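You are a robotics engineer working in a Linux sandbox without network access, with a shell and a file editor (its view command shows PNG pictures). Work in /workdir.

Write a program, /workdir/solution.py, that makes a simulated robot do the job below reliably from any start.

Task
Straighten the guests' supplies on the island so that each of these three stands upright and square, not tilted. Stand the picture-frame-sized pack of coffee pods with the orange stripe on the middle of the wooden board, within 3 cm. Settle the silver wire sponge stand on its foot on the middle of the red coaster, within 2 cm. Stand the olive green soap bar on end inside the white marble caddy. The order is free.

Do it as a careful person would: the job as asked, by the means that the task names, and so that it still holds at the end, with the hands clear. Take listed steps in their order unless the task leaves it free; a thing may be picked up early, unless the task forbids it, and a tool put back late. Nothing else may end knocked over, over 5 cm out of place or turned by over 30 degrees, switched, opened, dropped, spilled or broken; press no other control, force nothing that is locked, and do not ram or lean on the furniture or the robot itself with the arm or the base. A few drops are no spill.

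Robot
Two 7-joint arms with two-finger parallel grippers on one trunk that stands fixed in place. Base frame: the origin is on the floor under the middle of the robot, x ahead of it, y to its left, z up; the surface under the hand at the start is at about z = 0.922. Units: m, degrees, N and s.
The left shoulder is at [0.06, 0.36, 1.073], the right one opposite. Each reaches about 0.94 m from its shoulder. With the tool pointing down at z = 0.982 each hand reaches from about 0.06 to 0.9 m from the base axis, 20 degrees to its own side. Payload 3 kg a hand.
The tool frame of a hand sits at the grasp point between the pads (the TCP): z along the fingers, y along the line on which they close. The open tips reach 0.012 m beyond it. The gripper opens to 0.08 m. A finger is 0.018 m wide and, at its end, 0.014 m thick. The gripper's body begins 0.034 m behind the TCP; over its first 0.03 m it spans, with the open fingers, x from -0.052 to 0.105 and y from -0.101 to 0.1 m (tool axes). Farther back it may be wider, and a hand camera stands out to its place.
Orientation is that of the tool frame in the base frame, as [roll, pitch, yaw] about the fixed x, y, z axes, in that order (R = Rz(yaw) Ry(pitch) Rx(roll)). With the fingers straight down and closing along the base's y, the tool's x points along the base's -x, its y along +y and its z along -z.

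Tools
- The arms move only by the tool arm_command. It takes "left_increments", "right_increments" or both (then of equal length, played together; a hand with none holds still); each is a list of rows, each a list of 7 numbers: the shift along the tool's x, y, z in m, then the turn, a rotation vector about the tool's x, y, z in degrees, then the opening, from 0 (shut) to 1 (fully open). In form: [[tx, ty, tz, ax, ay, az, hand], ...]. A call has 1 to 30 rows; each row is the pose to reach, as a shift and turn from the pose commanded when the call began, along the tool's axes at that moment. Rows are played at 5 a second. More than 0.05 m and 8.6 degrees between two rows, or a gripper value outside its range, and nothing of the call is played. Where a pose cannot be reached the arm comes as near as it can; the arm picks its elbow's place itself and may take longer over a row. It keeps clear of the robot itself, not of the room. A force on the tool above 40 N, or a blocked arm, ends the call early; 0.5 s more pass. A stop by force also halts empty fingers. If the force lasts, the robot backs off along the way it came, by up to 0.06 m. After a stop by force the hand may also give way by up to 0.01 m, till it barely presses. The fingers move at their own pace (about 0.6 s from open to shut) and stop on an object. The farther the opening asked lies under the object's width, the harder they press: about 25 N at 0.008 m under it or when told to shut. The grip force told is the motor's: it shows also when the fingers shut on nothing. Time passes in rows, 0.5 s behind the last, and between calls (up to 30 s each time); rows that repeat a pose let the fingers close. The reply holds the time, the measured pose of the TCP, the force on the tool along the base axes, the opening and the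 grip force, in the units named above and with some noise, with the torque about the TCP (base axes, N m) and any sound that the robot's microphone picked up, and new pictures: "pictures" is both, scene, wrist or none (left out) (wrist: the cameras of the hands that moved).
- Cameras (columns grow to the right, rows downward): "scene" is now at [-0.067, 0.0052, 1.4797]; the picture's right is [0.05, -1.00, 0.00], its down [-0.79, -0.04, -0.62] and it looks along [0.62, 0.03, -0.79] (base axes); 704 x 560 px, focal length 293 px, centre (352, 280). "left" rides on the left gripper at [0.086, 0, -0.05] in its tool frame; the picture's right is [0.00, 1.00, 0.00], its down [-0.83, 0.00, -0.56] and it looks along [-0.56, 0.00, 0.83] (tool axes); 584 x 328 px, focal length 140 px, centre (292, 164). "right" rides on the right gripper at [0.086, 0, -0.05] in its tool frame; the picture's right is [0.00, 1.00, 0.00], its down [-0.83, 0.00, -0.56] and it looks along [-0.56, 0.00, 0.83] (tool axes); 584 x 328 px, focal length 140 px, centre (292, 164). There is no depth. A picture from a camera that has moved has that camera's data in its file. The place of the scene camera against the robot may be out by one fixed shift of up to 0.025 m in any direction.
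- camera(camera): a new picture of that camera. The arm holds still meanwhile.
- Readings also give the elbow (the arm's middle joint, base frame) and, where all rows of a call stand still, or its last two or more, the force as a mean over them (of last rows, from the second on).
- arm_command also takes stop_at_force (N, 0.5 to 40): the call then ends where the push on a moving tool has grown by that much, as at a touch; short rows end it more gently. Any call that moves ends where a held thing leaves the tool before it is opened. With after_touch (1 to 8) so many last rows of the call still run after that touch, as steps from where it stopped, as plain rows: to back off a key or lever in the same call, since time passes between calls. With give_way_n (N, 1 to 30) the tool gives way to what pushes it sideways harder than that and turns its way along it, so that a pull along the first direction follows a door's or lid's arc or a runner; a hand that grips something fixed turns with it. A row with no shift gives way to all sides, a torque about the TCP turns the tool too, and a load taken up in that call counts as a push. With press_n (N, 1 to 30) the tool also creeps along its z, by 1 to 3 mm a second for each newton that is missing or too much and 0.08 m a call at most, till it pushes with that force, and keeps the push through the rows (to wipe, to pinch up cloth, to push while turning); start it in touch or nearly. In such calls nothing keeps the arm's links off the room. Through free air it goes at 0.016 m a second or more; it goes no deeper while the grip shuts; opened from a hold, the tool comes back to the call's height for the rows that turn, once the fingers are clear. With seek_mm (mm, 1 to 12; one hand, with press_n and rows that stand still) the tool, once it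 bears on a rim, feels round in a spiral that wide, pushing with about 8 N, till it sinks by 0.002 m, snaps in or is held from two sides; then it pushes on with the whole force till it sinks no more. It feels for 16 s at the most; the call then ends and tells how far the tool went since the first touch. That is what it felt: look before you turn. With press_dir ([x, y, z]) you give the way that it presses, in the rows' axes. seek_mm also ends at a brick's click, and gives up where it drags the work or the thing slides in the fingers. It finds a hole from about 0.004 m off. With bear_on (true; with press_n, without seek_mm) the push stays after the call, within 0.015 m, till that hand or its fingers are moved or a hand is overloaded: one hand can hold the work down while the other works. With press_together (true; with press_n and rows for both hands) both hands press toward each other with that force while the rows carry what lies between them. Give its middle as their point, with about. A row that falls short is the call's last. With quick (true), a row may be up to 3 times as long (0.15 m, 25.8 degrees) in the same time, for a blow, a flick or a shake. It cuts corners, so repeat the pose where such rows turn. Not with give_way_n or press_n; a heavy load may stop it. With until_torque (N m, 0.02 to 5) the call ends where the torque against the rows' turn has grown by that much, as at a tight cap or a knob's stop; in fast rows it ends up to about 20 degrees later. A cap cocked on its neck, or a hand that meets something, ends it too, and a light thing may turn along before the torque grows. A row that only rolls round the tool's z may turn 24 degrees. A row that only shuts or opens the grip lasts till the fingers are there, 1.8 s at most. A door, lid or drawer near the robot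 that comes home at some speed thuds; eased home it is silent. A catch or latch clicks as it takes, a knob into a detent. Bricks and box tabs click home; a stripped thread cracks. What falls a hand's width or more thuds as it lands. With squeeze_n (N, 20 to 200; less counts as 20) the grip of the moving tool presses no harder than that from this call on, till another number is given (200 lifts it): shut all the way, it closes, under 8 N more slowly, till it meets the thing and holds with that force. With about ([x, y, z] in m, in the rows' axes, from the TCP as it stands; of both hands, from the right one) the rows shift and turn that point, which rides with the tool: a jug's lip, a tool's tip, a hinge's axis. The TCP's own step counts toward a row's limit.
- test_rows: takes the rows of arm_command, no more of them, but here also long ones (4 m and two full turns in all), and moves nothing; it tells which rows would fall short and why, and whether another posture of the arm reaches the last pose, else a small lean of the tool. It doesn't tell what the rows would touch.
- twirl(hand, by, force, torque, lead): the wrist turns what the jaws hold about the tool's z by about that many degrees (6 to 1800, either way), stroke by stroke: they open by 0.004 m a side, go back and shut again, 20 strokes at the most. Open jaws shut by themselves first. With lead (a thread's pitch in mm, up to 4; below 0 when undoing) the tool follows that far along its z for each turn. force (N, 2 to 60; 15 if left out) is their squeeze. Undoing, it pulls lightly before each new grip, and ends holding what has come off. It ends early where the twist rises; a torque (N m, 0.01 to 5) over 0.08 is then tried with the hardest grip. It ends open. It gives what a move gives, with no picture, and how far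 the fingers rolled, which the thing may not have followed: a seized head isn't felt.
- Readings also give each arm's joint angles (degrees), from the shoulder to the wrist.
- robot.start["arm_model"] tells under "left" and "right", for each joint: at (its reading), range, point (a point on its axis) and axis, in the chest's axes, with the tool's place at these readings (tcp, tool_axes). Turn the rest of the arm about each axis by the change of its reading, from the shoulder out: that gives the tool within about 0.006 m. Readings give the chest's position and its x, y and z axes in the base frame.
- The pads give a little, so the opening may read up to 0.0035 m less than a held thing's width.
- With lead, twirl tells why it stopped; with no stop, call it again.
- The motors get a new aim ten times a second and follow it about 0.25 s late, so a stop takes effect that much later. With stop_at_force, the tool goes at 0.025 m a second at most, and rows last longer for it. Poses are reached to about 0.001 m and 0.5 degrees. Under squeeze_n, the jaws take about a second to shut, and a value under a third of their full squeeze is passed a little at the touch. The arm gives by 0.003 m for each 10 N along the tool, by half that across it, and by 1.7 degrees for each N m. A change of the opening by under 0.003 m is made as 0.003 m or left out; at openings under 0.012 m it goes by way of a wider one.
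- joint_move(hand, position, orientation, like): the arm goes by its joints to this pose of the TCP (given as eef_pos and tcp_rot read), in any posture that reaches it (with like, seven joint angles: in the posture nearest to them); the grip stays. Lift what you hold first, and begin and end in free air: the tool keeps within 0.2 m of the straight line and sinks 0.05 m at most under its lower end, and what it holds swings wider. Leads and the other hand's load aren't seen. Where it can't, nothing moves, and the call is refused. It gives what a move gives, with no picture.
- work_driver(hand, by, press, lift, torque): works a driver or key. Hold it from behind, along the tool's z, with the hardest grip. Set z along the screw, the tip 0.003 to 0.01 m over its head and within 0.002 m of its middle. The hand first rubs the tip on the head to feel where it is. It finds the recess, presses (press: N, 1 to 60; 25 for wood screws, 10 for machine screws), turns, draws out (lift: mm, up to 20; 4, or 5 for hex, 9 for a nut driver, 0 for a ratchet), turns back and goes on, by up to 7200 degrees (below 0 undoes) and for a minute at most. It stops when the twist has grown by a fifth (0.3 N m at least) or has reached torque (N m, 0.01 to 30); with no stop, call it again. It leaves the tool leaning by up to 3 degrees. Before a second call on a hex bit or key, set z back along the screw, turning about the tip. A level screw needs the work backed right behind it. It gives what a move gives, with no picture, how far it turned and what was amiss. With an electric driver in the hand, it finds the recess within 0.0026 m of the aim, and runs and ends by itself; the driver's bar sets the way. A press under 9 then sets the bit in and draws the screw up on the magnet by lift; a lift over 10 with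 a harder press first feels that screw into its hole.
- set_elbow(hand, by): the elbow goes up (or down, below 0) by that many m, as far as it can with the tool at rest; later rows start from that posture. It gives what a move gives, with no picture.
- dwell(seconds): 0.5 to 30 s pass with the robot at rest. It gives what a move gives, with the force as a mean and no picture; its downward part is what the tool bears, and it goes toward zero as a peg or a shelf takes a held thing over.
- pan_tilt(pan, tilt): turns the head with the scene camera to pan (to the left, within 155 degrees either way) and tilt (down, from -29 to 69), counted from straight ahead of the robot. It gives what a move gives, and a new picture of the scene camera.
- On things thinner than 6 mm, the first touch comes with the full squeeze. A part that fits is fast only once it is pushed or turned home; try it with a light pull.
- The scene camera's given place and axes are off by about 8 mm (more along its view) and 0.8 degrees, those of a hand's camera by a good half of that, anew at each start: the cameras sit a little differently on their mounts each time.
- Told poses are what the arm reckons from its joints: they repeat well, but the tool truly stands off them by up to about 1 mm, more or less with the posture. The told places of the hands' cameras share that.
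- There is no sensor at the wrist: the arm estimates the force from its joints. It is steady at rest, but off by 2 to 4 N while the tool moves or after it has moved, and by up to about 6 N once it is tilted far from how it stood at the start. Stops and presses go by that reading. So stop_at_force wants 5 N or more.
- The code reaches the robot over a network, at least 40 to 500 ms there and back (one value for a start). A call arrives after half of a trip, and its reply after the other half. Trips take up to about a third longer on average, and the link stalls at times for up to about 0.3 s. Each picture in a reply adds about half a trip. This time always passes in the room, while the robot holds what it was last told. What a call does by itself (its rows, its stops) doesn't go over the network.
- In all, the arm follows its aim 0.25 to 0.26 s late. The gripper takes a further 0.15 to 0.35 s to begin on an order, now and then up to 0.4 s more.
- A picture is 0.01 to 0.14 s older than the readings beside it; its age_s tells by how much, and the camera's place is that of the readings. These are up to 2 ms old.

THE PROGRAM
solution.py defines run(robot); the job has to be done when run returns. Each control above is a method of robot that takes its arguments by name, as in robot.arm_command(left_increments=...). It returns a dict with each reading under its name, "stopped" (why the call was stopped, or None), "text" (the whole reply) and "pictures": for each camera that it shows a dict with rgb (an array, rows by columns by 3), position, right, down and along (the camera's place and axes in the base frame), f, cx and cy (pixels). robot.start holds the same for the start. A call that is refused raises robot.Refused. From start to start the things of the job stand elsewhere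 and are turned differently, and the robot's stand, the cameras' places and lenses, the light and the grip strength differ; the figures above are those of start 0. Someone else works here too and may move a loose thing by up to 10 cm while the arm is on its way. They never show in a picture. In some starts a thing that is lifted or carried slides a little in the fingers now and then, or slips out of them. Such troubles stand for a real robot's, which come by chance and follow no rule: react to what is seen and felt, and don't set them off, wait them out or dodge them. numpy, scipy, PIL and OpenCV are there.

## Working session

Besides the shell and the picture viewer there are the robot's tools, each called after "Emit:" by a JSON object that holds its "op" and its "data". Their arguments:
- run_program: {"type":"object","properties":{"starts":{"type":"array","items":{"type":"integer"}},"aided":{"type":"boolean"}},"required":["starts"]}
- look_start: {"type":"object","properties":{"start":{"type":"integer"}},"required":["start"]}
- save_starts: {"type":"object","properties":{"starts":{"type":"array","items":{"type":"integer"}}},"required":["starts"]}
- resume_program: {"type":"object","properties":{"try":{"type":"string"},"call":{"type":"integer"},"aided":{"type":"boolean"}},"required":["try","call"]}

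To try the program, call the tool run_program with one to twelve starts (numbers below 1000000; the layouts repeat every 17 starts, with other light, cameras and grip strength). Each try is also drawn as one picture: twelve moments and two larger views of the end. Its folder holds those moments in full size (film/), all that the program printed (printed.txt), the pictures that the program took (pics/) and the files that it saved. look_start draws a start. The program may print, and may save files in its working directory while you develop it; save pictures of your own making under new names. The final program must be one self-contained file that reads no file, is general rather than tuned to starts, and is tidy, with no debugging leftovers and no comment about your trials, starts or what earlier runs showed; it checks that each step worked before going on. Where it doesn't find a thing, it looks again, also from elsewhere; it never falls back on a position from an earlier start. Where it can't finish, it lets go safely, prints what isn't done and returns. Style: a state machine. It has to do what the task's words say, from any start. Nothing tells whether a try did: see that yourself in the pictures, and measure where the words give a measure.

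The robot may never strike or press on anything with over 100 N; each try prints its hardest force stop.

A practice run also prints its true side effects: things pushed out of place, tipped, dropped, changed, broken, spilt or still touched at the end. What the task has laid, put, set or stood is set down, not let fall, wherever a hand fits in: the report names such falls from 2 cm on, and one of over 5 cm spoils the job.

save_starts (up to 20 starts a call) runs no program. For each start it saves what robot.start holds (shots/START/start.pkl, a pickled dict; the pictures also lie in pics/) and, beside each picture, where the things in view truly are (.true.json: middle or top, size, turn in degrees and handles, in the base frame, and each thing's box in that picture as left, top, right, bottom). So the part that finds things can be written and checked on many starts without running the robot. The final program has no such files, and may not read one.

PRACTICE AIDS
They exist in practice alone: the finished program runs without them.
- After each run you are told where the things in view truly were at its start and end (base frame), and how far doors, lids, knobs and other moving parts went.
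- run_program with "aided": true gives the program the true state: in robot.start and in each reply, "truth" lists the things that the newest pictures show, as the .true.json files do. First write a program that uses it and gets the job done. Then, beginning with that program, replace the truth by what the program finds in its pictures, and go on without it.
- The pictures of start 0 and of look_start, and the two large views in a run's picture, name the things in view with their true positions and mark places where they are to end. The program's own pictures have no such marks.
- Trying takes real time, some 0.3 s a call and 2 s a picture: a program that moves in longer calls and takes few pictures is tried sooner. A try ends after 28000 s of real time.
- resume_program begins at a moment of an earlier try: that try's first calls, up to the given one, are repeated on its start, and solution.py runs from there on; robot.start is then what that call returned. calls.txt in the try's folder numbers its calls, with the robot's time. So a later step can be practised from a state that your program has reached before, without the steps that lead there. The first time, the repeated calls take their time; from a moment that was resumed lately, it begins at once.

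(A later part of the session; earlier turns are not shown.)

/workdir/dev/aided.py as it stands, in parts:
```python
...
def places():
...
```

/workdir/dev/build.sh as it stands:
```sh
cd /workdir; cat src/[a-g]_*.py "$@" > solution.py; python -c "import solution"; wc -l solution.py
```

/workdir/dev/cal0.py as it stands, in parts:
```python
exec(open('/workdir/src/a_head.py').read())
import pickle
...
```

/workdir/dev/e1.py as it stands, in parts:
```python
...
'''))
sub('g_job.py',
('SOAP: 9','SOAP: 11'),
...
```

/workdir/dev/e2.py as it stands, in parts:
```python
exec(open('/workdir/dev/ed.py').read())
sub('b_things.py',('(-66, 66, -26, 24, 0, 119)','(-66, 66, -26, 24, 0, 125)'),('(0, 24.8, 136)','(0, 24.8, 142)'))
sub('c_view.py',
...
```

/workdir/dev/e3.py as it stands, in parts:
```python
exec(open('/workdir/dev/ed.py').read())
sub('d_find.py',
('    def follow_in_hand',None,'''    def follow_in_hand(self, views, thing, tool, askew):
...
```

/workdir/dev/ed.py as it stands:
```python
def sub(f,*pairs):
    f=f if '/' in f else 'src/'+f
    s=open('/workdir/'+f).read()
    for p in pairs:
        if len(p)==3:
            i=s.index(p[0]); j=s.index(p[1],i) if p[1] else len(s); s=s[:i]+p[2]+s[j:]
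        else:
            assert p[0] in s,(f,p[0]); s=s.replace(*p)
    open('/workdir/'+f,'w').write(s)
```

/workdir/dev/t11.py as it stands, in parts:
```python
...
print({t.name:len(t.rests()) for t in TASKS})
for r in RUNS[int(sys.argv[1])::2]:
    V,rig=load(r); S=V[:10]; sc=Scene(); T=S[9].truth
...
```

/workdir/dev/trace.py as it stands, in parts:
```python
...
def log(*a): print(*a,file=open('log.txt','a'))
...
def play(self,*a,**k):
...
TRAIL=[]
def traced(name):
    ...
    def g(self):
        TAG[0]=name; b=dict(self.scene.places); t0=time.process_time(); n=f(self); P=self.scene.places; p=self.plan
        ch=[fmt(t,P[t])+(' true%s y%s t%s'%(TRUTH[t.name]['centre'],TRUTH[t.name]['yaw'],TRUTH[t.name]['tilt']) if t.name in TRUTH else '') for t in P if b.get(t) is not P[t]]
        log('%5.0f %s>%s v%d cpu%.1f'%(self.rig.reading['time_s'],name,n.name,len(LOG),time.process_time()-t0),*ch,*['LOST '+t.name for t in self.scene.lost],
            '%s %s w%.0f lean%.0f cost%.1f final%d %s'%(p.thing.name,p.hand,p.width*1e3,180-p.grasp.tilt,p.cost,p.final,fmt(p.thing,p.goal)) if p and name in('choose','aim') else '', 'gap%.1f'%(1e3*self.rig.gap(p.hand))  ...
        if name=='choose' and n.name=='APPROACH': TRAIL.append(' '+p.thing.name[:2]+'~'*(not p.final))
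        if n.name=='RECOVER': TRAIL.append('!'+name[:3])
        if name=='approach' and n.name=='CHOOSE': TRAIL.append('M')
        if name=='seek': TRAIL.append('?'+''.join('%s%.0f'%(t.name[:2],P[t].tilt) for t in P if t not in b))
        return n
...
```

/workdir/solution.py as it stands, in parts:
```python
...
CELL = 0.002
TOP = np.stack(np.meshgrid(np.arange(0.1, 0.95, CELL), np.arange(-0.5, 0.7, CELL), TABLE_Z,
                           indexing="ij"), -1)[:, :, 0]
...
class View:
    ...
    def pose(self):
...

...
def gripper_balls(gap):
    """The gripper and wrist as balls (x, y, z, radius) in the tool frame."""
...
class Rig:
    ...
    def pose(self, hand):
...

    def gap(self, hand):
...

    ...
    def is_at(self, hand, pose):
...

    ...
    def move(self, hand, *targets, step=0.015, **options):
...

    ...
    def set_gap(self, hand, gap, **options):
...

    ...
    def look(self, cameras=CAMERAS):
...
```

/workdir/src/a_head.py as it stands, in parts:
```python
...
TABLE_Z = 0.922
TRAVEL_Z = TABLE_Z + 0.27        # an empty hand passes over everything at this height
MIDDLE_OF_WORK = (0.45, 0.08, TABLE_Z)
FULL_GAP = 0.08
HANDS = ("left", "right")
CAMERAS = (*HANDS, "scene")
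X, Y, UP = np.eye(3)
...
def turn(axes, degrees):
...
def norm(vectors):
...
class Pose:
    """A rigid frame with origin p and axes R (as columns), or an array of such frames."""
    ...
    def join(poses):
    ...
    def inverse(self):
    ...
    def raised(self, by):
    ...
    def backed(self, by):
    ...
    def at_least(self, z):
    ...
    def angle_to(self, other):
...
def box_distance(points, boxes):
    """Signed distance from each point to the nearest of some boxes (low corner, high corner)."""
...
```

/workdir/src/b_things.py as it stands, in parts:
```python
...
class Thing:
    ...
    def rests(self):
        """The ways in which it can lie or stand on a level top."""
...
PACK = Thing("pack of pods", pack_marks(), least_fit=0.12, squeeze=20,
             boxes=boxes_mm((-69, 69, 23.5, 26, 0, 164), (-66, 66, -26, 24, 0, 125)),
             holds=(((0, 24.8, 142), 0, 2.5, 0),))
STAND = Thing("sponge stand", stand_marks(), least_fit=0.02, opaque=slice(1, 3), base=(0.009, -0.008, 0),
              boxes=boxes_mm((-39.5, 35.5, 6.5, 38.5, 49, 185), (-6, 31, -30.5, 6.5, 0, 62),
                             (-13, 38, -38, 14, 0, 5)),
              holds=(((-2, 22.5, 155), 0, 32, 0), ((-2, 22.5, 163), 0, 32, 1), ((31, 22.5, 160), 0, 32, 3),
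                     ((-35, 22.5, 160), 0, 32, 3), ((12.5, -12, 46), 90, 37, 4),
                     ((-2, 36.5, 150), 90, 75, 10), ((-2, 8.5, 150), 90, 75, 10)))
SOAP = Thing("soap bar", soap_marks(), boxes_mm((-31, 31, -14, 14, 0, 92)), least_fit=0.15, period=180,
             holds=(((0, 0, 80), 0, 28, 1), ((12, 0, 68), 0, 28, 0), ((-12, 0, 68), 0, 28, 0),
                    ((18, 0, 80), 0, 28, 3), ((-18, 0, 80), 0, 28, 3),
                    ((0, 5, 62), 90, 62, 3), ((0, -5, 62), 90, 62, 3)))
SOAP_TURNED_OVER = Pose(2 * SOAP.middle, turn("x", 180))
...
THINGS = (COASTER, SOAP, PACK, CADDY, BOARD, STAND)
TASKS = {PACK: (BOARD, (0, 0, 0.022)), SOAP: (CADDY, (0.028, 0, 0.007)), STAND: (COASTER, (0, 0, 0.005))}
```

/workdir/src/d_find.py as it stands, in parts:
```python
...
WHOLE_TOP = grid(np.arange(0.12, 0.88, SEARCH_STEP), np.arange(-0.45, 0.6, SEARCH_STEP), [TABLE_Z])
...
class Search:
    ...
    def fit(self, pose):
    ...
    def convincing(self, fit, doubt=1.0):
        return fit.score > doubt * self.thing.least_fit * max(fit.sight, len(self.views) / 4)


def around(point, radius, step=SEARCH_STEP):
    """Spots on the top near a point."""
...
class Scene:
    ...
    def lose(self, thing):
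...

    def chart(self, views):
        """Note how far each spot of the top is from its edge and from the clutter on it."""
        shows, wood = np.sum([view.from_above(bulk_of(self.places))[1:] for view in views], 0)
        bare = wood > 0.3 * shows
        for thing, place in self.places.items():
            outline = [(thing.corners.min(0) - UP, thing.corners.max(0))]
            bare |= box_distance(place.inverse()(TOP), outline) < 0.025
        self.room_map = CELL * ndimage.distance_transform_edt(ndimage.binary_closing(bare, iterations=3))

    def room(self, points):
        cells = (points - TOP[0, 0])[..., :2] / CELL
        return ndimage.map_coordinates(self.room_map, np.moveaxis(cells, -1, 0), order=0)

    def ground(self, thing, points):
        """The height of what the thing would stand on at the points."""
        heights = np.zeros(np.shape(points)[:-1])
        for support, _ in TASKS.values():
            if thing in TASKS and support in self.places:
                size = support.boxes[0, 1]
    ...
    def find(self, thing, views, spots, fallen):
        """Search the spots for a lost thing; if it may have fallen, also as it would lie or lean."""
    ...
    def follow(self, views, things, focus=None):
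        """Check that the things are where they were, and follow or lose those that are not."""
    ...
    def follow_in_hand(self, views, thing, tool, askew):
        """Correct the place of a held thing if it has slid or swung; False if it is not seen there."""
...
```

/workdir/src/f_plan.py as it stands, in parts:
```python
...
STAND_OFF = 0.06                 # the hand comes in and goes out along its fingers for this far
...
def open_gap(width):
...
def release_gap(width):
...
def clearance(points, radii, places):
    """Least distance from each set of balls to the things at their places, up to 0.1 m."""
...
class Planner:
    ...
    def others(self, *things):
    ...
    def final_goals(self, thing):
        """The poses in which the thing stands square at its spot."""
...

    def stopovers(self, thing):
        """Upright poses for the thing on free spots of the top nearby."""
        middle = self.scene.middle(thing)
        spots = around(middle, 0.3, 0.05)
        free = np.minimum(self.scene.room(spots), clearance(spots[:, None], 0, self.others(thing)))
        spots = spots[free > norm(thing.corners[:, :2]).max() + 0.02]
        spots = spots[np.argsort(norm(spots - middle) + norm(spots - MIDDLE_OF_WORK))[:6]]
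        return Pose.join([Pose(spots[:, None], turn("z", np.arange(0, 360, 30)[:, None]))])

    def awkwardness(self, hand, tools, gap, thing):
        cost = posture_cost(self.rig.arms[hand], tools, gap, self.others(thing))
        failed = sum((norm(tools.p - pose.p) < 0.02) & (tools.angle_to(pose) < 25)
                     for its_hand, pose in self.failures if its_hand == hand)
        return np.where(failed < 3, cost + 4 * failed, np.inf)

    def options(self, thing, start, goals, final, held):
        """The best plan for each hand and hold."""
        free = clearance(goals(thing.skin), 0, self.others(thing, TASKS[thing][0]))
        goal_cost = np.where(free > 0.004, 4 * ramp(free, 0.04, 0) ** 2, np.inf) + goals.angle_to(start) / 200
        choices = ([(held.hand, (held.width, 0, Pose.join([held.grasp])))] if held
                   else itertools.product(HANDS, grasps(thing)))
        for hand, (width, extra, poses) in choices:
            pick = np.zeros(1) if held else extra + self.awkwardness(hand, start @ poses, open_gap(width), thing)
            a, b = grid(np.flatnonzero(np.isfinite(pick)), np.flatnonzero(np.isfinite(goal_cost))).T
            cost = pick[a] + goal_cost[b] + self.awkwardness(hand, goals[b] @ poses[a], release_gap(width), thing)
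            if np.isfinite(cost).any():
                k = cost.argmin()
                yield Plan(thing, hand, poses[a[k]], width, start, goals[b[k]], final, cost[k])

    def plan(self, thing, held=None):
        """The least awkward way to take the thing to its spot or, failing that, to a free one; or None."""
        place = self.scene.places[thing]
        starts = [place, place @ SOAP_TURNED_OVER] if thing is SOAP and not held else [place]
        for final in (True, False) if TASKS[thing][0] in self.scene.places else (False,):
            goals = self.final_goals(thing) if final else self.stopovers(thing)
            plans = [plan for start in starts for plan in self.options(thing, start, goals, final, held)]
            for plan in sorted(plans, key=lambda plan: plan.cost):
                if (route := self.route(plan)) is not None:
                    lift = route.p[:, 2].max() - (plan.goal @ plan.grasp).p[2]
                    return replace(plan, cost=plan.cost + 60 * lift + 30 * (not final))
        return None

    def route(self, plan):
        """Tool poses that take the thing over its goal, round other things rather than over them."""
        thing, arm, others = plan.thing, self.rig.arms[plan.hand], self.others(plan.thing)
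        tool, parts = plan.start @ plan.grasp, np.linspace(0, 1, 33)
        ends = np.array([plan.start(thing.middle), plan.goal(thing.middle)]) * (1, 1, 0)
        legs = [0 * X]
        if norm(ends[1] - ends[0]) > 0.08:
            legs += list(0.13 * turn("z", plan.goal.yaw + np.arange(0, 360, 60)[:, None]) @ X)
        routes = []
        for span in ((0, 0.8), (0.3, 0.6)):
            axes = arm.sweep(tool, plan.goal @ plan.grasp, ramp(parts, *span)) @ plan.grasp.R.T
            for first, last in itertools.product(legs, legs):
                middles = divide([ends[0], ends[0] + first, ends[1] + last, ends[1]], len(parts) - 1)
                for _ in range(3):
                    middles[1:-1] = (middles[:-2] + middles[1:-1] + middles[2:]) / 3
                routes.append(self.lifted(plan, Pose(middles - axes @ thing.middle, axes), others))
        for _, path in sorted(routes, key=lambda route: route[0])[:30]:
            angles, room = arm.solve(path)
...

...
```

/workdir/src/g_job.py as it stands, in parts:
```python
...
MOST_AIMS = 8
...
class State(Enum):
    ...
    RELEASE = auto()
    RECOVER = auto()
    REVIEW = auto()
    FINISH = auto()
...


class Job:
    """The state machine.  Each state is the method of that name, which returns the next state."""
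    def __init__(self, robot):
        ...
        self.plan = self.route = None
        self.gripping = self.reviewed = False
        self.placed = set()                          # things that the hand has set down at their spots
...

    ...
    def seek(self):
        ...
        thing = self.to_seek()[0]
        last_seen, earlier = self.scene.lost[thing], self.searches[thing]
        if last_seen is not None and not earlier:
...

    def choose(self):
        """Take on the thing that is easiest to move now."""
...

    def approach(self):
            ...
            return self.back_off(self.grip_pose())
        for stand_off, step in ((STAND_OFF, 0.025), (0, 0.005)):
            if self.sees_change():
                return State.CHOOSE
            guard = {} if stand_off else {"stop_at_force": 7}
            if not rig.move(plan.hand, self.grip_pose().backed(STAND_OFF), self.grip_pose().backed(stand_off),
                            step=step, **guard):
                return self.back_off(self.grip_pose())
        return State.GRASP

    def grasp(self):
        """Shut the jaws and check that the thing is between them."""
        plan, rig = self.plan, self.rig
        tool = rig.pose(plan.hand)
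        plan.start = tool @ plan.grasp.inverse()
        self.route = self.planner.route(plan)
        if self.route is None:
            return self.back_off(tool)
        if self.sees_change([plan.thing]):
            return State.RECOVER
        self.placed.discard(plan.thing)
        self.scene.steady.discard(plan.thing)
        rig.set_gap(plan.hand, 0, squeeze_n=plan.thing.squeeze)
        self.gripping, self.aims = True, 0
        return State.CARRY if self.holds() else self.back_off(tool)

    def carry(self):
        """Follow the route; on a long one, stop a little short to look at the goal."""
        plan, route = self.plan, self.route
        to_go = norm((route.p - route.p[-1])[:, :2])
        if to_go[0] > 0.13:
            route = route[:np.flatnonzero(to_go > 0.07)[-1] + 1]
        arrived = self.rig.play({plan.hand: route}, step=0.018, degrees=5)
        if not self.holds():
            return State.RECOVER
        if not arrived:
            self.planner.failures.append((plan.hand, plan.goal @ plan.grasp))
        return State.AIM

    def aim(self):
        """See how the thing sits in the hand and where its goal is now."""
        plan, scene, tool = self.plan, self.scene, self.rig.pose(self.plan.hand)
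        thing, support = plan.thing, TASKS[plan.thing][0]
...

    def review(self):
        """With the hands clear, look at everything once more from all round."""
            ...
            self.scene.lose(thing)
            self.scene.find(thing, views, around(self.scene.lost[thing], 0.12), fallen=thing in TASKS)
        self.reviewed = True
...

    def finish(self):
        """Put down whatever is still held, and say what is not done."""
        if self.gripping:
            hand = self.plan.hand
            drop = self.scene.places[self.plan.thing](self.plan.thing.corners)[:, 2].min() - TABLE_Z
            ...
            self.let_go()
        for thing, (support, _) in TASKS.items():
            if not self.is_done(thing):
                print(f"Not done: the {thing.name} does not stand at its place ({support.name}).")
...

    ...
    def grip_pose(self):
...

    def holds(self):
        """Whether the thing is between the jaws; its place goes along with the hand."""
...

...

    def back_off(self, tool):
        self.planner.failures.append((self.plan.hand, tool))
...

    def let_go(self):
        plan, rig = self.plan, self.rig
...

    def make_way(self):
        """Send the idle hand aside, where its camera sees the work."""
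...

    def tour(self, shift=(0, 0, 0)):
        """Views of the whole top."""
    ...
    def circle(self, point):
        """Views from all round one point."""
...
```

```bash
cd /workdir && cat > dev/e4.py <<'E'
exec(open('/workdir/dev/ed.py').read())
sub('b_things.py',('least_fit=0.02','least_fit=0.07'))
sub('d_find.py',
('max(fit.sight, len(self.views) / 4)','max(fit.sight, len(self.views) / 2 - 0.75)'),
('''    def room(self, points):
        cells = (points - TOP[0, 0])[..., :2] / CELL
        return ndimage.map_coordinates(self.room_map, np.moveaxis(cells, -1, 0), order=0)
''','''    def room(self, points):
        cells = (points - TOP[0, 0])[..., :2] / CELL
        return ndimage.map_coordinates(self.room_map, np.moveaxis(cells, -1, 0), order=0)

    def island(self):
        """Spots all over the charted top."""
        inland = WHOLE_TOP[self.room(WHOLE_TOP) > self.room_map.max() / 2]
        return WHOLE_TOP[norm(WHOLE_TOP[:, None] - inland).min(1) < self.room_map.max() / 2 + 0.03]
'''))
sub('f_plan.py',
('    def stopovers','    def awkwardness','''    def stopovers(self, thing, axes):
        """Poses with the given axes on free spots of the top nearby."""
        middle, offsets = self.scene.middle(thing), (thing.corners - thing.middle) @ axes[0].T
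        spots = around(middle, 0.3, 0.05)
        free = np.minimum(self.scene.room(spots), clearance(spots[:, None], 0, self.others(thing)))
        spots = spots[free > min(norm(offsets[:, :2]).max() + 0.02, 0.095)]
        spots = spots[np.argsort(1.2 * norm((spots - middle)[:, :2]) + norm(spots - MIDDLE_OF_WORK))[:8]]
        return Pose.join([Pose(spots[:, None] - axes @ thing.middle, axes).raised(-offsets[:, 2].min())])

    def stages(self, thing, held, secure):
        """Starts and goals for the next move, from the most useful to the least."""
        place, all_round = self.scene.places[thing], turn("z", np.arange(0, 360, 30)[:, None])
        if secure and TASKS[thing][0] in self.scene.places:
            yield place, self.final_goals(thing), True
        standing = self.stopovers(thing, all_round @ turn("z", place.yaw))
        yield place, standing, False
        if place.tilt > 60:
            rest = max(thing.rests(), key=lambda rest: rest[2] @ place.R[2])
            lying = all_round @ rest
            yield place, self.stopovers(thing, lying[np.argsort(lying[:, 0, 2])[:3]]), False    # top to the robot
        if thing is SOAP and not held:
            yield place @ SOAP_TURNED_OVER, standing, False

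'''),
('''np.inf) + goals.angle_to(start) / 200
''','''np.inf)
        goal_cost += goals.angle_to(start) / 200 + (30 if held else 3) * norm(goals.p - start.p) * (not final)
'''),
('    def plan(self','    def route','''    def plan(self, thing, held=None, secure=True):
        """The least awkward way to take the thing to its spot or, failing that, to a free one; or None."""
        for start, goals, final in self.stages(thing, held, secure):
            for plan in sorted(self.options(thing, start, goals, final, held), key=lambda plan: plan.cost):
                if (route := self.route(plan)) is not None:
                    lift = route.p[:, 2].max() - (plan.goal @ plan.grasp).p[2]
                    return replace(plan, cost=plan.cost + 60 * lift + 30 * (not final))
        return None

'''))
sub('g_job.py',
('    RECOVER = auto()\n','    ABANDON = auto()\n    RECOVER = auto()\n'),
('        last_seen, earlier =','    def choose','''        before, earlier = self.scene.lost[thing], self.searches[thing]
        if before is not None and not earlier:
            views, spots = self.circle(before(thing.middle)), around(before(thing.middle), 0.2)
        else:
            views, spots = self.tour(shift=(0.08 * (-1) ** earlier, 0, 0.03 * earlier)), self.scene.island()
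        self.scene.follow(views, THINGS)
        self.scene.find(thing, views, spots, fallen=thing in TASKS)
        self.searches[thing] = earlier + 1 if thing in self.scene.lost else 0
        if before is not None and not self.scene.has_left(thing, before):
            self.scene.steady.add(thing)
        return State.CHOOSE

'''),
('        for stand_off, step in','    def review','''        if self.sees_change():
            return State.CHOOSE
        if not rig.move(plan.hand, self.grip_pose().backed(STAND_OFF), step=0.025):
            return self.back_off(self.grip_pose())
        return State.CHOOSE if self.sees_change() else State.GRASP

    def grasp(self):
        """Ease the fingers round the thing, shut them and check that it is between them."""
        plan, rig, grip = self.plan, self.rig, self.grip_pose()
        if not rig.move(plan.hand, grip.backed(STAND_OFF), grip, step=0.004, stop_at_force=7):
            if not rig.is_at(plan.hand, grip):
                return self.back_off(grip)
            rig.move(plan.hand, rig.pose(plan.hand).backed(0.002))
        tool = rig.pose(plan.hand)
        plan.grasp = Pose(self.scene.places[plan.thing].inverse()(tool.p), plan.grasp.R)
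        plan.start = tool @ plan.grasp.inverse()
        self.route = self.planner.route(plan)
        if self.route is None:
            return self.back_off(grip)
        if self.sees_change([plan.thing]):
            return State.RECOVER
        self.placed.discard(plan.thing)
        self.scene.steady.discard(plan.thing)
        rig.set_gap(plan.hand, 0, squeeze_n=plan.thing.squeeze)
        if not self.holds() or abs(rig.gap(plan.hand) - plan.width) > 0.006:
            return self.back_off(grip)
        self.carrying, self.aims = True, 0
        return State.CARRY

    def carry(self):
        """Follow the route; on a long one, stop a little short to look at the goal."""
        plan, route = self.plan, self.route
        to_go = norm((route.p - route.p[-1])[:, :2])
        if to_go[0] > 0.13:
            route = route[:np.flatnonzero(to_go > 0.07)[-1] + 1]
        if not self.rig.play({plan.hand: route}, step=0.014, degrees=5) and not self.felt_slip():
            self.planner.failures.append((plan.hand, plan.goal @ plan.grasp))
        return State.AIM if self.holds() else State.RECOVER

    def aim(self):
        """See how the thing sits in the hand and where its goal is now."""
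        plan, scene, rig = self.plan, self.scene, self.rig
        thing, support, tool = plan.thing, TASKS[plan.thing][0], rig.pose(plan.hand)
        self.aims += 1
        views = rig.look()
        pinched = abs(rig.gap(plan.hand) - plan.width) > 0.004
        seen = scene.follow_in_hand(views, thing, tool, askew=pinched or thing is STAND)
        if (pinched and not seen) or self.aims > MOST_AIMS:
            return State.ABANDON
        scene.follow(views, [support], focus=support)
        plan.grasp = scene.places[thing].inverse() @ tool
        nearly_there = plan.final and norm((plan.goal.p - scene.places[thing].p)[:2]) < 0.12
        firm = not pinched and box_distance(plan.grasp.p, thing.boxes) < 0.004
        self.plan = self.planner.plan(thing, held=plan, secure=firm or nearly_there) or plan
        if self.plan is plan:
            return State.ABANDON
        self.route = self.planner.route(self.plan)
        rig.set_gap(plan.hand, 0)
        if not self.holds():
            return State.RECOVER
        return State.SET_DOWN if norm((self.route.p[-1] - tool.p)[:2]) < 0.015 else State.CARRY

    def set_down(self):
        """Lower the thing until it is felt to stand."""
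        plan, rig = self.plan, self.rig
        above, goal = rig.pose(plan.hand), plan.goal @ plan.grasp
        if rig.move(plan.hand, goal.at_least(above.p[2]), goal.raised(0.008), step=0.004, stop_at_force=7):
            rig.move(plan.hand, goal.raised(-0.015), step=0.001, stop_at_force=5)
        touched = rig.reading["stopped"] and not self.felt_slip()
        if touched and rig.pose(plan.hand).p[2] < goal.p[2] + 0.012:
            return State.RELEASE
        if self.holds():
            self.planner.failures.append((plan.hand, goal))
            rig.move(plan.hand, rig.pose(plan.hand).raised(0.005))
        return State.AIM if self.holds() else State.RECOVER

    def release(self):
        """Let go, draw back and see that the thing stays as it was put."""
        plan = self.plan
        self.let_go()
        self.scene.places[plan.thing] = plan.goal
        self.scene.follow(self.rig.look(), THINGS, focus=plan.thing)
        if plan.final:
            self.placed.add(plan.thing)
        return State.RECOVER if plan.thing in self.scene.lost else State.CHOOSE

    def abandon(self):
        """There is no way on with this grip: put the thing down where it is."""
        self.put_down()
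        return State.RECOVER

    def recover(self):
        """The thing is not where it should be: draw back, and feel whether it has caught on a finger."""
        plan, rig, scene = self.plan, self.rig, self.scene
        self.let_go()
        if plan.thing in scene.places:
            scene.lose(plan.thing)
        if rig.move(plan.hand, rig.pose(plan.hand).at_least(TRAVEL_Z - 0.04), step=0.025):
            rig.set_gap(plan.hand, 0)
            if rig.gap(plan.hand) > EMPTY_GAP:
                del scene.lost[plan.thing]
                self.carrying = self.holds()
                return State.AIM
        rig.asked_gap[plan.hand] = FULL_GAP
        return State.CHOOSE

'''),
('around(self.scene.lost[thing], 0.12), fallen=thing in TASKS)','around(self.scene.lost[thing].p, 0.12), fallen=thing in TASKS)'),
('        if self.gripping:\n            hand =','        for thing, (support, _) in TASKS.items():\n            if not','''        if self.carrying:
            self.put_down()
            self.let_go()
'''),
('self.gripping = self.reviewed','self.carrying = self.reviewed'),
('    def holds','    def back_off','''    def felt_slip(self):
        return "left the tool" in (self.rig.reading["stopped"] or "")

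    def holds(self):
        """Whether anything is between the jaws; the thing's place goes along with the hand."""
        plan, rig = self.plan, self.rig
        if self.felt_slip():
            rig.set_gap(plan.hand, 0)
        self.scene.places[plan.thing] = rig.pose(plan.hand) @ plan.grasp.inverse()
        return rig.gap(plan.hand) > EMPTY_GAP

    def sees_change(self, things=THINGS):
        """Look again; True if a thing is no longer about where the plan has it."""
        before = dict(self.scene.places)
        self.scene.follow(self.rig.look(), things, focus=self.plan.thing)
        return any(self.scene.has_left(thing, place) for thing, place in before.items())

'''),
('    def let_go','    def make_way','''    def put_down(self):
        hand = self.plan.hand
        if self.holds():
            tool = self.rig.pose(hand)
            self.rig.move(hand, tool.raised(TABLE_Z + 0.015 - tool.p[2]), step=0.002, stop_at_force=6)

    def let_go(self):
        """Open as far as there is room for, and draw the hand back along its fingers."""
        plan, rig, tool = self.plan, self.rig, self.rig.pose(self.plan.hand)
        if rig.asked_gap[plan.hand] == 0 and rig.gap(plan.hand) > EMPTY_GAP:
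            width = max(plan.width, rig.gap(plan.hand))
            balls = gripper_balls(open_gap(width))
            rig.set_gap(plan.hand, release_gap(width))
            if clearance(tool(balls[:, :3]), balls[:, 3], self.planner.others(plan.thing)) > 0.005:
                rig.set_gap(plan.hand, open_gap(width))
        rig.move(plan.hand, tool.backed(STAND_OFF))
        rig.asked_gap[plan.hand] = FULL_GAP
        self.carrying = False

'''))
sub('d_find.py',('    def chart','''    def has_left(self, thing, place):
        return thing in self.lost or norm(self.places[thing](thing.corners) - place(thing.corners)).max() > 0.012

    def chart'''))
sub('a_head.py',('FULL_GAP = 0.08\n','FULL_GAP = 0.08\nEMPTY_GAP = 0.001                # jaws shut farther than this hold nothing\n'))
sub('dev/trace.py',('self.gripping','self.carrying'),("    if n.name=='RECOVER':","    if name=='aim' and not p.final: TRAIL.append('-')\n    if name=='recover' and n.name=='AIM': TRAIL.append('H')\n    if n.name=='RECOVER':"))
E
python dev/e4.py; cat > dev/trouble.py <<'E'

import os
START=int(os.getcwd().rsplit('start',1)[1])
# thing, share of route, tilt axis in thing frame, degrees
DROPS={
 51:[(STAND,.5,'x',35)], 52:[(STAND,.5,'x',-35)], 54:[(STAND,.5,'y',35)], 56:[(STAND,.6,'y',-35),(SOAP,.93,'x',0)],
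 57:[(SOAP,1,'x',0),(PACK,.7,'x',0)], 58:[(SOAP,.85,'x',0),(STAND,.9,'x',0)],
}.get(START,[])
_carry=Job.carry
def carry(self):
    plan,rig=self.plan,self.rig
    for d in DROPS:
        if d[0] is plan.thing:
            DROPS.remove(d); R=self.route[:max(3,round(d[1]*len(self.route)))]
            rig.play({plan.hand:R},step=.018,degrees=5)
            if not self.holds(): return State.RECOVER
            P=self.scene.places[plan.thing]
            if d[3]: rig.move(plan.hand,P@Pose(R=turn(d[2],d[3]))@plan.grasp)
            T=rig.pose(plan.hand); rig.set_gap(plan.hand,.08 if d[3] else plan.width+.012)
            if d[3] or plan.thing is not SOAP: rig.move(plan.hand,T.backed(.07))
            rig.set_gap(plan.hand,0); TRAIL.append('!DROP'); log('DROP',d[1:])
            return State.RECOVER
    return _carry(self)
Job.carry=carry
E
sh dev/build.sh dev/trace.py; cat dev/trouble.py >> solution.py
```

```text
1477 solution.pyTraceback (most recent call last):
  File "<string>", line 1, in <module>
    import solution
  File "/workdir/solution.py", line 1465
    if name=='approach' and n.name=='CHOOSE': TRAIL.append('M')
IndentationError: unexpected indent
```

```bash
cd /workdir && sed -i "s/^    if name=='recover' and/        if name=='recover' and/; s/^    if n.name=='RECOVER':/        if n.name=='RECOVER':/" dev/trace.py && sed -i "s/^START=.*/START=int((os.getcwd()+' start0').split('start')[1].split()[0])/" dev/trouble.py && sh dev/build.sh dev/trace.py dev/trouble.py && python -m pyflakes solution.py 2>/dev/null | head; sed -i 's/RUNS\[int(sys.argv\[1\])::2\]/RUNS[int(sys.argv[1])::int(sys.argv[2])]/; s/SOAP:7/SOAP:11/' dev/t11.py; python dev/t11.py 4 20
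```

```text
1501 solution.py
{'pack of pods': 6, 'soap bar': 6, 'sponge stand': 11}
005_start21 ['[ 0. 80.]0 soap left c10.8 f1 h100', '[  0. 142.]0 pack right c2.2 f1 h59', '[ -2. 155.]0 spon left c2.4 f1 h38'] 12
```

Emit:
{"op": "run_program", "data": {"starts": [51,52,54,56,57,58], "aided": true}}

```text
start 51: the program ran to its end; ended at 529 s after 297 calls; force stops 0; side effects: sponge stand tipped; picture: runs/008_start51/film.png
truly, at the start (base frame, m): pack of refillable pods middle [0.319, -0.012, 1.004], turned -90.0 degrees; serving board top [0.527, -0.179, 0.944], turned -90.0 degrees; wire sponge stand middle [0.342, -0.143, 1.014], turned -13.0 degrees; silicone coaster middle [0.274, 0.117, 0.924], turned -32.0 degrees; olive soap bar middle [0.369, 0.342, 0.968], turned -136.0 degrees; marble caddy well top [0.647, 0.091, 0.929], turned -90.0 degrees; wooden board middle [0.527, -0.179, 0.933], turned -90.0 degrees; bottle stopper middle [0.661, 0.143, 0.983], turned -96.0 degrees; bottle stopper middle [0.63, 0.112, 0.975], turned -96.0 degrees; hand towel middle [0.789, 0.399, 0.928], its own corners [[0.701, 0.117, 0.925], [0.704, 0.117, 0.931], [0.707, 0.674, 0.931], [0.705, 0.676, 0.925]], 53% lying open; hand towel middle [0.575, 0.598, 0.933], its own corners [[0.487, 0.46, 0.925], [0.494, 0.457, 0.93], [0.501, 0.459, 0.936], [0.488, 0.475, 0.941]], 26% lying open; sprung end of the white-tipped tension rod middle [0.592, -0.419, 0.885], slid to -0.0 (shut 0.0, open 0.05); sprung end of the grey-tipped tension rod middle [0.35, 0.467, 0.93], slid to -0.0 (shut 0.0, open 0.05); marble caddy middle [0.647, 0.091, 0.985], turned -90.0 degrees; white-tipped tension rod middle [0.403, -0.419, 0.885], turned 0.0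 degrees; grey-tipped tension rod middle [0.35, 0.655, 0.93], turned -90.0 degrees
truly, at the end (base frame, m): pack of refillable pods middle [0.527, -0.179, 1.026], turned -91.0 degrees; serving board top [0.527, -0.179, 0.944], turned -90.0 degrees; wire sponge stand middle [0.291, 0.094, 0.975], turned 18.0 degrees; silicone coaster middle [0.274, 0.117, 0.924], turned -32.0 degrees; olive soap bar middle [0.647, 0.063, 0.975], turned 180.0 degrees; sprung end of the grey-tipped tension rod middle [0.35, 0.467, 0.93], slid to -0.0 (shut 0.0, open 0.05); wooden board middle [0.527, -0.179, 0.933], turned -90.0 degrees; white-tipped tension rod middle [0.403, -0.419, 0.885], turned 0.0 degrees; hand towel middle [0.575, 0.598, 0.933], its own corners [[0.487, 0.46, 0.925], [0.494, 0.457, 0.93], [0.501, 0.459, 0.936], [0.488, 0.475, 0.941]], 26% lying open; grey-tipped tension rod middle [0.35, 0.655, 0.93], turned -90.0 degrees; sprung end of the white-tipped tension rod middle [0.592, -0.419, 0.885], slid to -0.0 (shut 0.0, open 0.05)
truly, parts that move: sprung end of the white-tipped tension rod slides from 0 (shut) to 50 (open) mm: -0 at the start, -0 to -0 on the way, -0 at the end; sprung end of the grey-tipped tension rod slides from 0 (shut) to 50 (open) mm: -0 at the start, -0 to -0 on the way, -0 at the end; right island drawer slides from 0 (shut) to 300 (open) mm: 0 at the start, 0 to 0 on the way, 0 at the end; left island drawer slides from 0 (shut) to 300 (open) mm: 0 at the start, 0 to 0 on the way, 0 at the end
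Not done: the sponge stand does not stand at its place (coaster).
 pa so!car?so0 so!car?so0 so!car?so0 so!car?so0 so spM?pa0 sp!DROP?sp63???

start 52: the program ran to its end; ended at 317 s after 190 calls; force stops 1, the hardest at 40 N; side effects: none; picture: runs/008_start52/film.png
truly, at the start (base frame, m): pack of refillable pods middle [0.391, 0.196, 1.004], turned -90.0 degrees; serving board top [0.556, -0.135, 0.944], turned -174.0 degrees; wire sponge stand middle [0.306, 0.118, 1.014], turned 6.0 degrees; silicone coaster middle [0.301, 0.35, 0.924], turned -142.0 degrees; olive soap bar middle [0.441, 0.299, 0.968], turned -166.0 degrees; marble caddy well top [0.646, 0.141, 0.929], turned -90.0 degrees; wooden board middle [0.556, -0.135, 0.933], turned -174.0 degrees; sprung end of the grey-tipped tension rod middle [0.35, 0.517, 0.93], slid to -0.0 (shut 0.0, open 0.05); marble caddy middle [0.646, 0.141, 0.985], turned -90.0 degrees; bottle stopper middle [0.629, 0.162, 0.975], turned -96.0 degrees; bottle stopper middle [0.66, 0.193, 0.983], turned -96.0 degrees; hand towel middle [0.575, 0.649, 0.933], its own corners [[0.486, 0.51, 0.925], [0.494, 0.507, 0.93], [0.501, 0.509, 0.936], [0.488, 0.525, 0.941]], 26% lying open; grey-tipped tension rod middle [0.35, 0.705, 0.93], turned -90.0 degrees; left island drawer middle [0.381, 0.588, 0.784], slid to 0.0 (shut 0.0, open 0.3); hand towel middle [0.789, 0.449, 0.928], its own corners [[0.701, 0.167, 0.925], [0.704, 0.167, 0.931], [0.707, 0.724, 0.931], [0.704, 0.727, 0.925]], 53% lying open; sprung end of the white-tipped tension rod middle [0.592, -0.369, 0.885], slid to -0.0 (shut 0.0, open 0.05)
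truly, at the end (base frame, m): pack of refillable pods middle [0.556, -0.136, 1.026], turned -84.0 degrees; serving board top [0.556, -0.135, 0.944], turned -174.0 degrees; wire sponge stand middle [0.306, 0.43, 1.019], turned -143.0 degrees; silicone coaster middle [0.294, 0.432, 0.924], turned -144.0 degrees; olive soap bar middle [0.647, 0.113, 0.975], turned 180.0 degrees; sprung end of the grey-tipped tension rod middle [0.35, 0.517, 0.93], slid to -0.0 (shut 0.0, open 0.05); white-tipped tension rod middle [0.403, -0.369, 0.885], turned 0.0 degrees; wooden board middle [0.556, -0.135, 0.933], turned -174.0 degrees; sprung end of the white-tipped tension rod middle [0.592, -0.369, 0.885], slid to -0.0 (shut 0.0, open 0.05); bottle stopper middle [0.66, 0.193, 0.983], turned -96.0 degrees; bottle stopper middle [0.629, 0.162, 0.975], turned -96.0 degrees; hand towel middle [0.575, 0.649, 0.933], its own corners [[0.486, 0.51, 0.925], [0.494, 0.507, 0.93], [0.501, 0.509, 0.936], [0.488, 0.525, 0.941]], 26% lying open
truly, parts that move: sprung end of the grey-tipped tension rod slides from 0 (shut) to 50 (open) mm: -0 at the start, -0 to -0 on the way, -0 at the end; left island drawer slides from 0 (shut) to 300 (open) mm: 0 at the start, 0 to 0 on the way, 0 at the end; sprung end of the white-tipped tension rod slides from 0 (shut) to 50 (open) mm: -0 at the start, -0 to -0 on the way, -0 at the end; right island drawer slides from 0 (shut) to 300 (open) mm: 0 at the start, 0 to 0 on the way, 0 at the end
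 pa so sp!DROP?sp63 sp sp

start 54: the program ran to its end; ended at 657 s after 344 calls; force stops 0; side effects: none; picture: runs/008_start54/film.png
truly, at the start (base frame, m): pack of refillable pods middle [0.474, 0.159, 1.004], turned -90.0 degrees; serving board top [0.481, -0.258, 0.944], turned -175.0 degrees; wire sponge stand middle [0.27, 0.075, 1.014], turned 39.0 degrees; silicone coaster middle [0.28, 0.251, 0.924], turned 85.0 degrees; olive soap bar middle [0.581, 0.372, 0.968], turned 171.0 degrees; marble caddy well top [0.597, 0.091, 0.929], turned -90.0 degrees; bottle stopper middle [0.611, 0.143, 0.983], turned -96.0 degrees; marble caddy middle [0.597, 0.091, 0.985], turned -90.0 degrees; hand towel middle [0.739, 0.399, 0.928], its own corners [[0.651, 0.117, 0.925], [0.654, 0.117, 0.931], [0.657, 0.674, 0.931], [0.655, 0.676, 0.925]], 53% lying open; wooden board middle [0.481, -0.258, 0.933], turned -175.0 degrees; bottle stopper middle [0.58, 0.112, 0.975], turned -96.0 degrees; hand towel middle [0.525, 0.598, 0.933], its own corners [[0.437, 0.46, 0.925], [0.444, 0.457, 0.93], [0.451, 0.459, 0.936], [0.438, 0.475, 0.941]], 26% lying open; sprung end of the grey-tipped tension rod middle [0.3, 0.467, 0.93], slid to -0.0 (shut 0.0, open 0.05); sprung end of the white-tipped tension rod middle [0.542, -0.419, 0.885], slid to -0.0 (shut 0.0, open 0.05)
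truly, at the end (base frame, m): pack of refillable pods middle [0.48, -0.258, 1.026], turned -86.0 degrees; serving board top [0.481, -0.258, 0.944], turned -175.0 degrees; wire sponge stand middle [0.273, 0.261, 1.019], turned -11.0 degrees; silicone coaster middle [0.28, 0.251, 0.924], turned 85.0 degrees; olive soap bar middle [0.592, 0.061, 0.975], turned -180.0 degrees; wooden board middle [0.481, -0.258, 0.933], turned -175.0 degrees; sprung end of the grey-tipped tension rod middle [0.3, 0.467, 0.93], slid to -0.0 (shut 0.0, open 0.05); white-tipped tension rod middle [0.353, -0.419, 0.885], turned 0.0 degrees; hand towel middle [0.525, 0.598, 0.933], its own corners [[0.437, 0.46, 0.925], [0.444, 0.457, 0.93], [0.451, 0.459, 0.936], [0.438, 0.475, 0.941]], 26% lying open; sprung end of the white-tipped tension rod middle [0.542, -0.419, 0.885], slid to -0.0 (shut 0.0, open 0.05); bottle stopper middle [0.611, 0.143, 0.983], turned -96.0 degrees; grey-tipped tension rod middle [0.3, 0.655, 0.93], turned -90.0 degrees; bottle stopper middle [0.58, 0.112, 0.975], turned -96.0 degrees
truly, parts that move: sprung end of the grey-tipped tension rod slides from 0 (shut) to 50 (open) mm: -0 at the start, -0 to -0 on the way, -0 at the end; sprung end of the white-tipped tension rod slides from 0 (shut) to 50 (open) mm: -0 at the start, -0 to -0 on the way, -0 at the end; left island drawer slides from 0 (shut) to 300 (open) mm: 0 at the start, 0 to 0 on the way, 0 at the end; right island drawer slides from 0 (shut) to 300 (open) mm: 0 at the start, 0 to 0 on the way, 0 at the end
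 pa!car?pa0 pa so!car?so0 so!car?so0 so sp!DROP?sp96??sp95 spM?sp98??sp95 spM sp

start 56: the program ran to its end; ended at 317 s after 147 calls; force stops 0; side effects: soap bar tipped; sponge stand tipped; sponge stand is still touched; sponge stand was dropped, not set down; soap bar was dropped, not set down; picture: runs/008_start56/film.png
truly, at the start (base frame, m): pack of refillable pods middle [0.295, 0.176, 1.004], turned -90.0 degrees; serving board top [0.476, -0.209, 0.944], turned -90.0 degrees; wire sponge stand middle [0.267, -0.165, 1.014], turned 67.0 degrees; silicone coaster middle [0.265, 0.045, 0.924], turned 144.0 degrees; olive soap bar middle [0.491, 0.362, 0.968], turned -151.0 degrees; marble caddy well top [0.647, 0.041, 0.929], turned -90.0 degrees; wooden board middle [0.476, -0.209, 0.933], turned -90.0 degrees; bottle stopper middle [0.661, 0.093, 0.983], turned -96.0 degrees; bottle stopper middle [0.63, 0.062, 0.975], turned -96.0 degrees; sprung end of the grey-tipped tension rod middle [0.35, 0.417, 0.93], slid to -0.0 (shut 0.0, open 0.05); marble caddy middle [0.647, 0.041, 0.985], turned -90.0 degrees; hand towel middle [0.575, 0.548, 0.933], its own corners [[0.487, 0.41, 0.925], [0.494, 0.407, 0.93], [0.501, 0.409, 0.936], [0.488, 0.425, 0.941]], 26% lying open; hand towel middle [0.789, 0.349, 0.928], its own corners [[0.701, 0.067, 0.925], [0.704, 0.067, 0.931], [0.707, 0.624, 0.931], [0.705, 0.626, 0.925]], 53% lying open; sprung end of the white-tipped tension rod middle [0.592, -0.469, 0.885], slid to -0.0 (shut 0.0, open 0.05)
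truly, at the end (base frame, m): pack of refillable pods middle [0.475, -0.21, 1.026], turned -90.0 degrees; serving board top [0.477, -0.209, 0.944], turned -90.0 degrees; wire sponge stand middle [0.162, -0.022, 0.837], turned 53.0 degrees; silicone coaster middle [0.265, 0.045, 0.924], turned 144.0 degrees; olive soap bar middle [0.673, 0.032, 0.96], turned 179.0 degrees; sprung end of the grey-tipped tension rod middle [0.35, 0.417, 0.93], slid to -0.0 (shut 0.0, open 0.05); wooden board middle [0.477, -0.209, 0.933], turned -90.0 degrees; hand towel middle [0.575, 0.548, 0.933], its own corners [[0.487, 0.41, 0.925], [0.494, 0.407, 0.93], [0.501, 0.409, 0.936], [0.488, 0.425, 0.941]], 26% lying open; grey-tipped tension rod middle [0.35, 0.605, 0.93], turned -90.0 degrees; white-tipped tension rod middle [0.403, -0.469, 0.885], turned 0.0 degrees; sprung end of the white-tipped tension rod middle [0.592, -0.469, 0.885], slid to -0.0 (shut 0.0, open 0.05)
truly, parts that move: sprung end of the grey-tipped tension rod slides from 0 (shut) to 50 (open) mm: -0 at the start, -0 to -0 on the way, -0 at the end; sprung end of the white-tipped tension rod slides from 0 (shut) to 50 (open) mm: -0 at the start, -0 to -0 on the way, -0 at the end; left island drawer slides from 0 (shut) to 300 (open) mm: 0 at the start, 0 to 0 on the way, 0 at the end; right island drawer slides from 0 (shut) to 300 (open) mm: 0 at the start, 0 to 0 on the way, 0 at the end
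Not done: the soap bar does not stand at its place (caddy).
Not done: the sponge stand does not stand at its place (coaster).
 pa so!DROP?so90 sp!DROP???

start 57: the program ran to its end; ended at 337 s after 154 calls; force stops 0; side effects: soap bar was dropped, not set down; picture: runs/008_start57/film.png
truly, at the start (base frame, m): pack of refillable pods middle [0.48, 0.255, 1.004], turned -90.0 degrees; serving board top [0.484, -0.187, 0.944], turned -84.0 degrees; wire sponge stand middle [0.247, -0.15, 1.014], turned -175.0 degrees; silicone coaster middle [0.312, 0.076, 0.924], turned 103.0 degrees; olive soap bar middle [0.352, 0.326, 0.968], turned 101.0 degrees; marble caddy well top [0.597, 0.091, 0.929], turned -90.0 degrees; wooden board middle [0.484, -0.187, 0.933], turned -84.0 degrees; marble caddy middle [0.597, 0.091, 0.985], turned -90.0 degrees; bottle stopper middle [0.58, 0.112, 0.975], turned -96.0 degrees; bottle stopper middle [0.611, 0.143, 0.983], turned -96.0 degrees; sprung end of the grey-tipped tension rod middle [0.3, 0.467, 0.93], slid to -0.0 (shut 0.0, open 0.05); hand towel middle [0.739, 0.399, 0.928], its own corners [[0.651, 0.117, 0.925], [0.654, 0.117, 0.931], [0.657, 0.674, 0.931], [0.655, 0.676, 0.925]], 53% lying open; hand towel middle [0.525, 0.598, 0.933], its own corners [[0.437, 0.46, 0.925], [0.444, 0.457, 0.93], [0.451, 0.459, 0.936], [0.438, 0.475, 0.941]], 26% lying open
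truly, at the end (base frame, m): pack of refillable pods middle [0.485, -0.186, 1.026], turned -84.0 degrees; serving board top [0.484, -0.187, 0.944], turned -84.0 degrees; wire sponge stand middle [0.322, 0.069, 1.019], turned -166.0 degrees; silicone coaster middle [0.312, 0.076, 0.924], turned 103.0 degrees; olive soap bar middle [0.597, 0.064, 0.975], turned -180.0 degrees; sprung end of the grey-tipped tension rod middle [0.3, 0.467, 0.93], slid to -0.0 (shut 0.0, open 0.05); wooden board middle [0.484, -0.187, 0.933], turned -84.0 degrees; white-tipped tension rod middle [0.353, -0.419, 0.885], turned 0.0 degrees; hand towel middle [0.525, 0.598, 0.933], its own corners [[0.437, 0.46, 0.925], [0.444, 0.457, 0.93], [0.451, 0.459, 0.936], [0.438, 0.475, 0.941]], 26% lying open; sprung end of the white-tipped tension rod middle [0.542, -0.419, 0.885], slid to -0.0 (shut 0.0, open 0.05); bottle stopper middle [0.611, 0.143, 0.983], turned -96.0 degrees; grey-tipped tension rod middle [0.3, 0.655, 0.93], turned -90.0 degrees
truly, parts that move: sprung end of the grey-tipped tension rod slides from 0 (shut) to 50 (open) mm: -0 at the start, -0 to -0 on the way, -0 at the end; sprung end of the white-tipped tension rod slides from 0 (shut) to 50 (open) mm: -0 at the start, -0 to -0 on the way, -0 at the end; right island drawer slides from 0 (shut) to 300 (open) mm: 0 at the start, 0 to 0 on the way, 0 at the end; left island drawer slides from 0 (shut) to 300 (open) mm: 0 at the start, 0 to 0 on the way, 0 at the end
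Not done: the soap bar does not stand at its place (caddy).
 pa!DROP?pa0 pa so!DROP?so0 sp

start 58: the program ran to its end; ended at 471 s after 213 calls; force stops 0; side effects: soap bar tipped; picture: runs/008_start58/film.png
truly, at the start (base frame, m): pack of refillable pods middle [0.357, 0.13, 1.004], turned -90.0 degrees; serving board top [0.437, -0.201, 0.944], turned 93.0 degrees; wire sponge stand middle [0.215, 0.072, 1.014], turned 51.0 degrees; silicone coaster middle [0.271, 0.191, 0.924], turned 157.0 degrees; olive soap bar middle [0.549, 0.378, 0.968], turned 142.0 degrees; marble caddy well top [0.597, 0.091, 0.929], turned -90.0 degrees; marble caddy middle [0.597, 0.091, 0.985], turned -90.0 degrees; bottle stopper middle [0.58, 0.112, 0.975], turned -96.0 degrees; bottle stopper middle [0.611, 0.143, 0.983], turned -96.0 degrees; wooden board middle [0.437, -0.201, 0.933], turned 93.0 degrees; sprung end of the grey-tipped tension rod middle [0.3, 0.467, 0.93], slid to -0.0 (shut 0.0, open 0.05); hand towel middle [0.525, 0.598, 0.933], its own corners [[0.437, 0.46, 0.925], [0.444, 0.457, 0.93], [0.451, 0.459, 0.936], [0.438, 0.475, 0.941]], 26% lying open
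truly, at the end (base frame, m): pack of refillable pods middle [0.436, -0.2, 1.026], turned -87.0 degrees; serving board top [0.437, -0.201, 0.944], turned 93.0 degrees; wire sponge stand middle [0.276, 0.181, 1.019], turned 157.0 degrees; silicone coaster middle [0.271, 0.191, 0.924], turned 157.0 degrees; olive soap bar middle [0.597, 0.065, 0.975], turned -179.0 degrees; wooden board middle [0.437, -0.201, 0.933], turned 93.0 degrees; sprung end of the grey-tipped tension rod middle [0.3, 0.467, 0.93], slid to -0.0 (shut 0.0, open 0.05); white-tipped tension rod middle [0.353, -0.419, 0.885], turned 0.0 degrees; hand towel middle [0.525, 0.598, 0.933], its own corners [[0.437, 0.46, 0.925], [0.444, 0.457, 0.93], [0.451, 0.459, 0.936], [0.438, 0.475, 0.941]], 26% lying open; sprung end of the white-tipped tension rod middle [0.542, -0.419, 0.885], slid to -0.0 (shut 0.0, open 0.05); bottle stopper middle [0.611, 0.143, 0.983], turned -96.0 degrees; grey-tipped tension rod middle [0.3, 0.655, 0.93], turned -90.0 degrees
truly, parts that move: sprung end of the grey-tipped tension rod slides from 0 (shut) to 50 (open) mm: -0 at the start, -0 to -0 on the way, -0 at the end; sprung end of the white-tipped tension rod slides from 0 (shut) to 50 (open) mm: -0 at the start, -0 to -0 on the way, -0 at the end; left island drawer slides from 0 (shut) to 300 (open) mm: 0 at the start, 0 to 0 on the way, 0 at the end; right island drawer slides from 0 (shut) to 300 (open) mm: 0 at the start, 0 to 0 on the way, 0 at the end
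 pa so!DROP?so90 sp!DROP?sp0 sp so~- so
```

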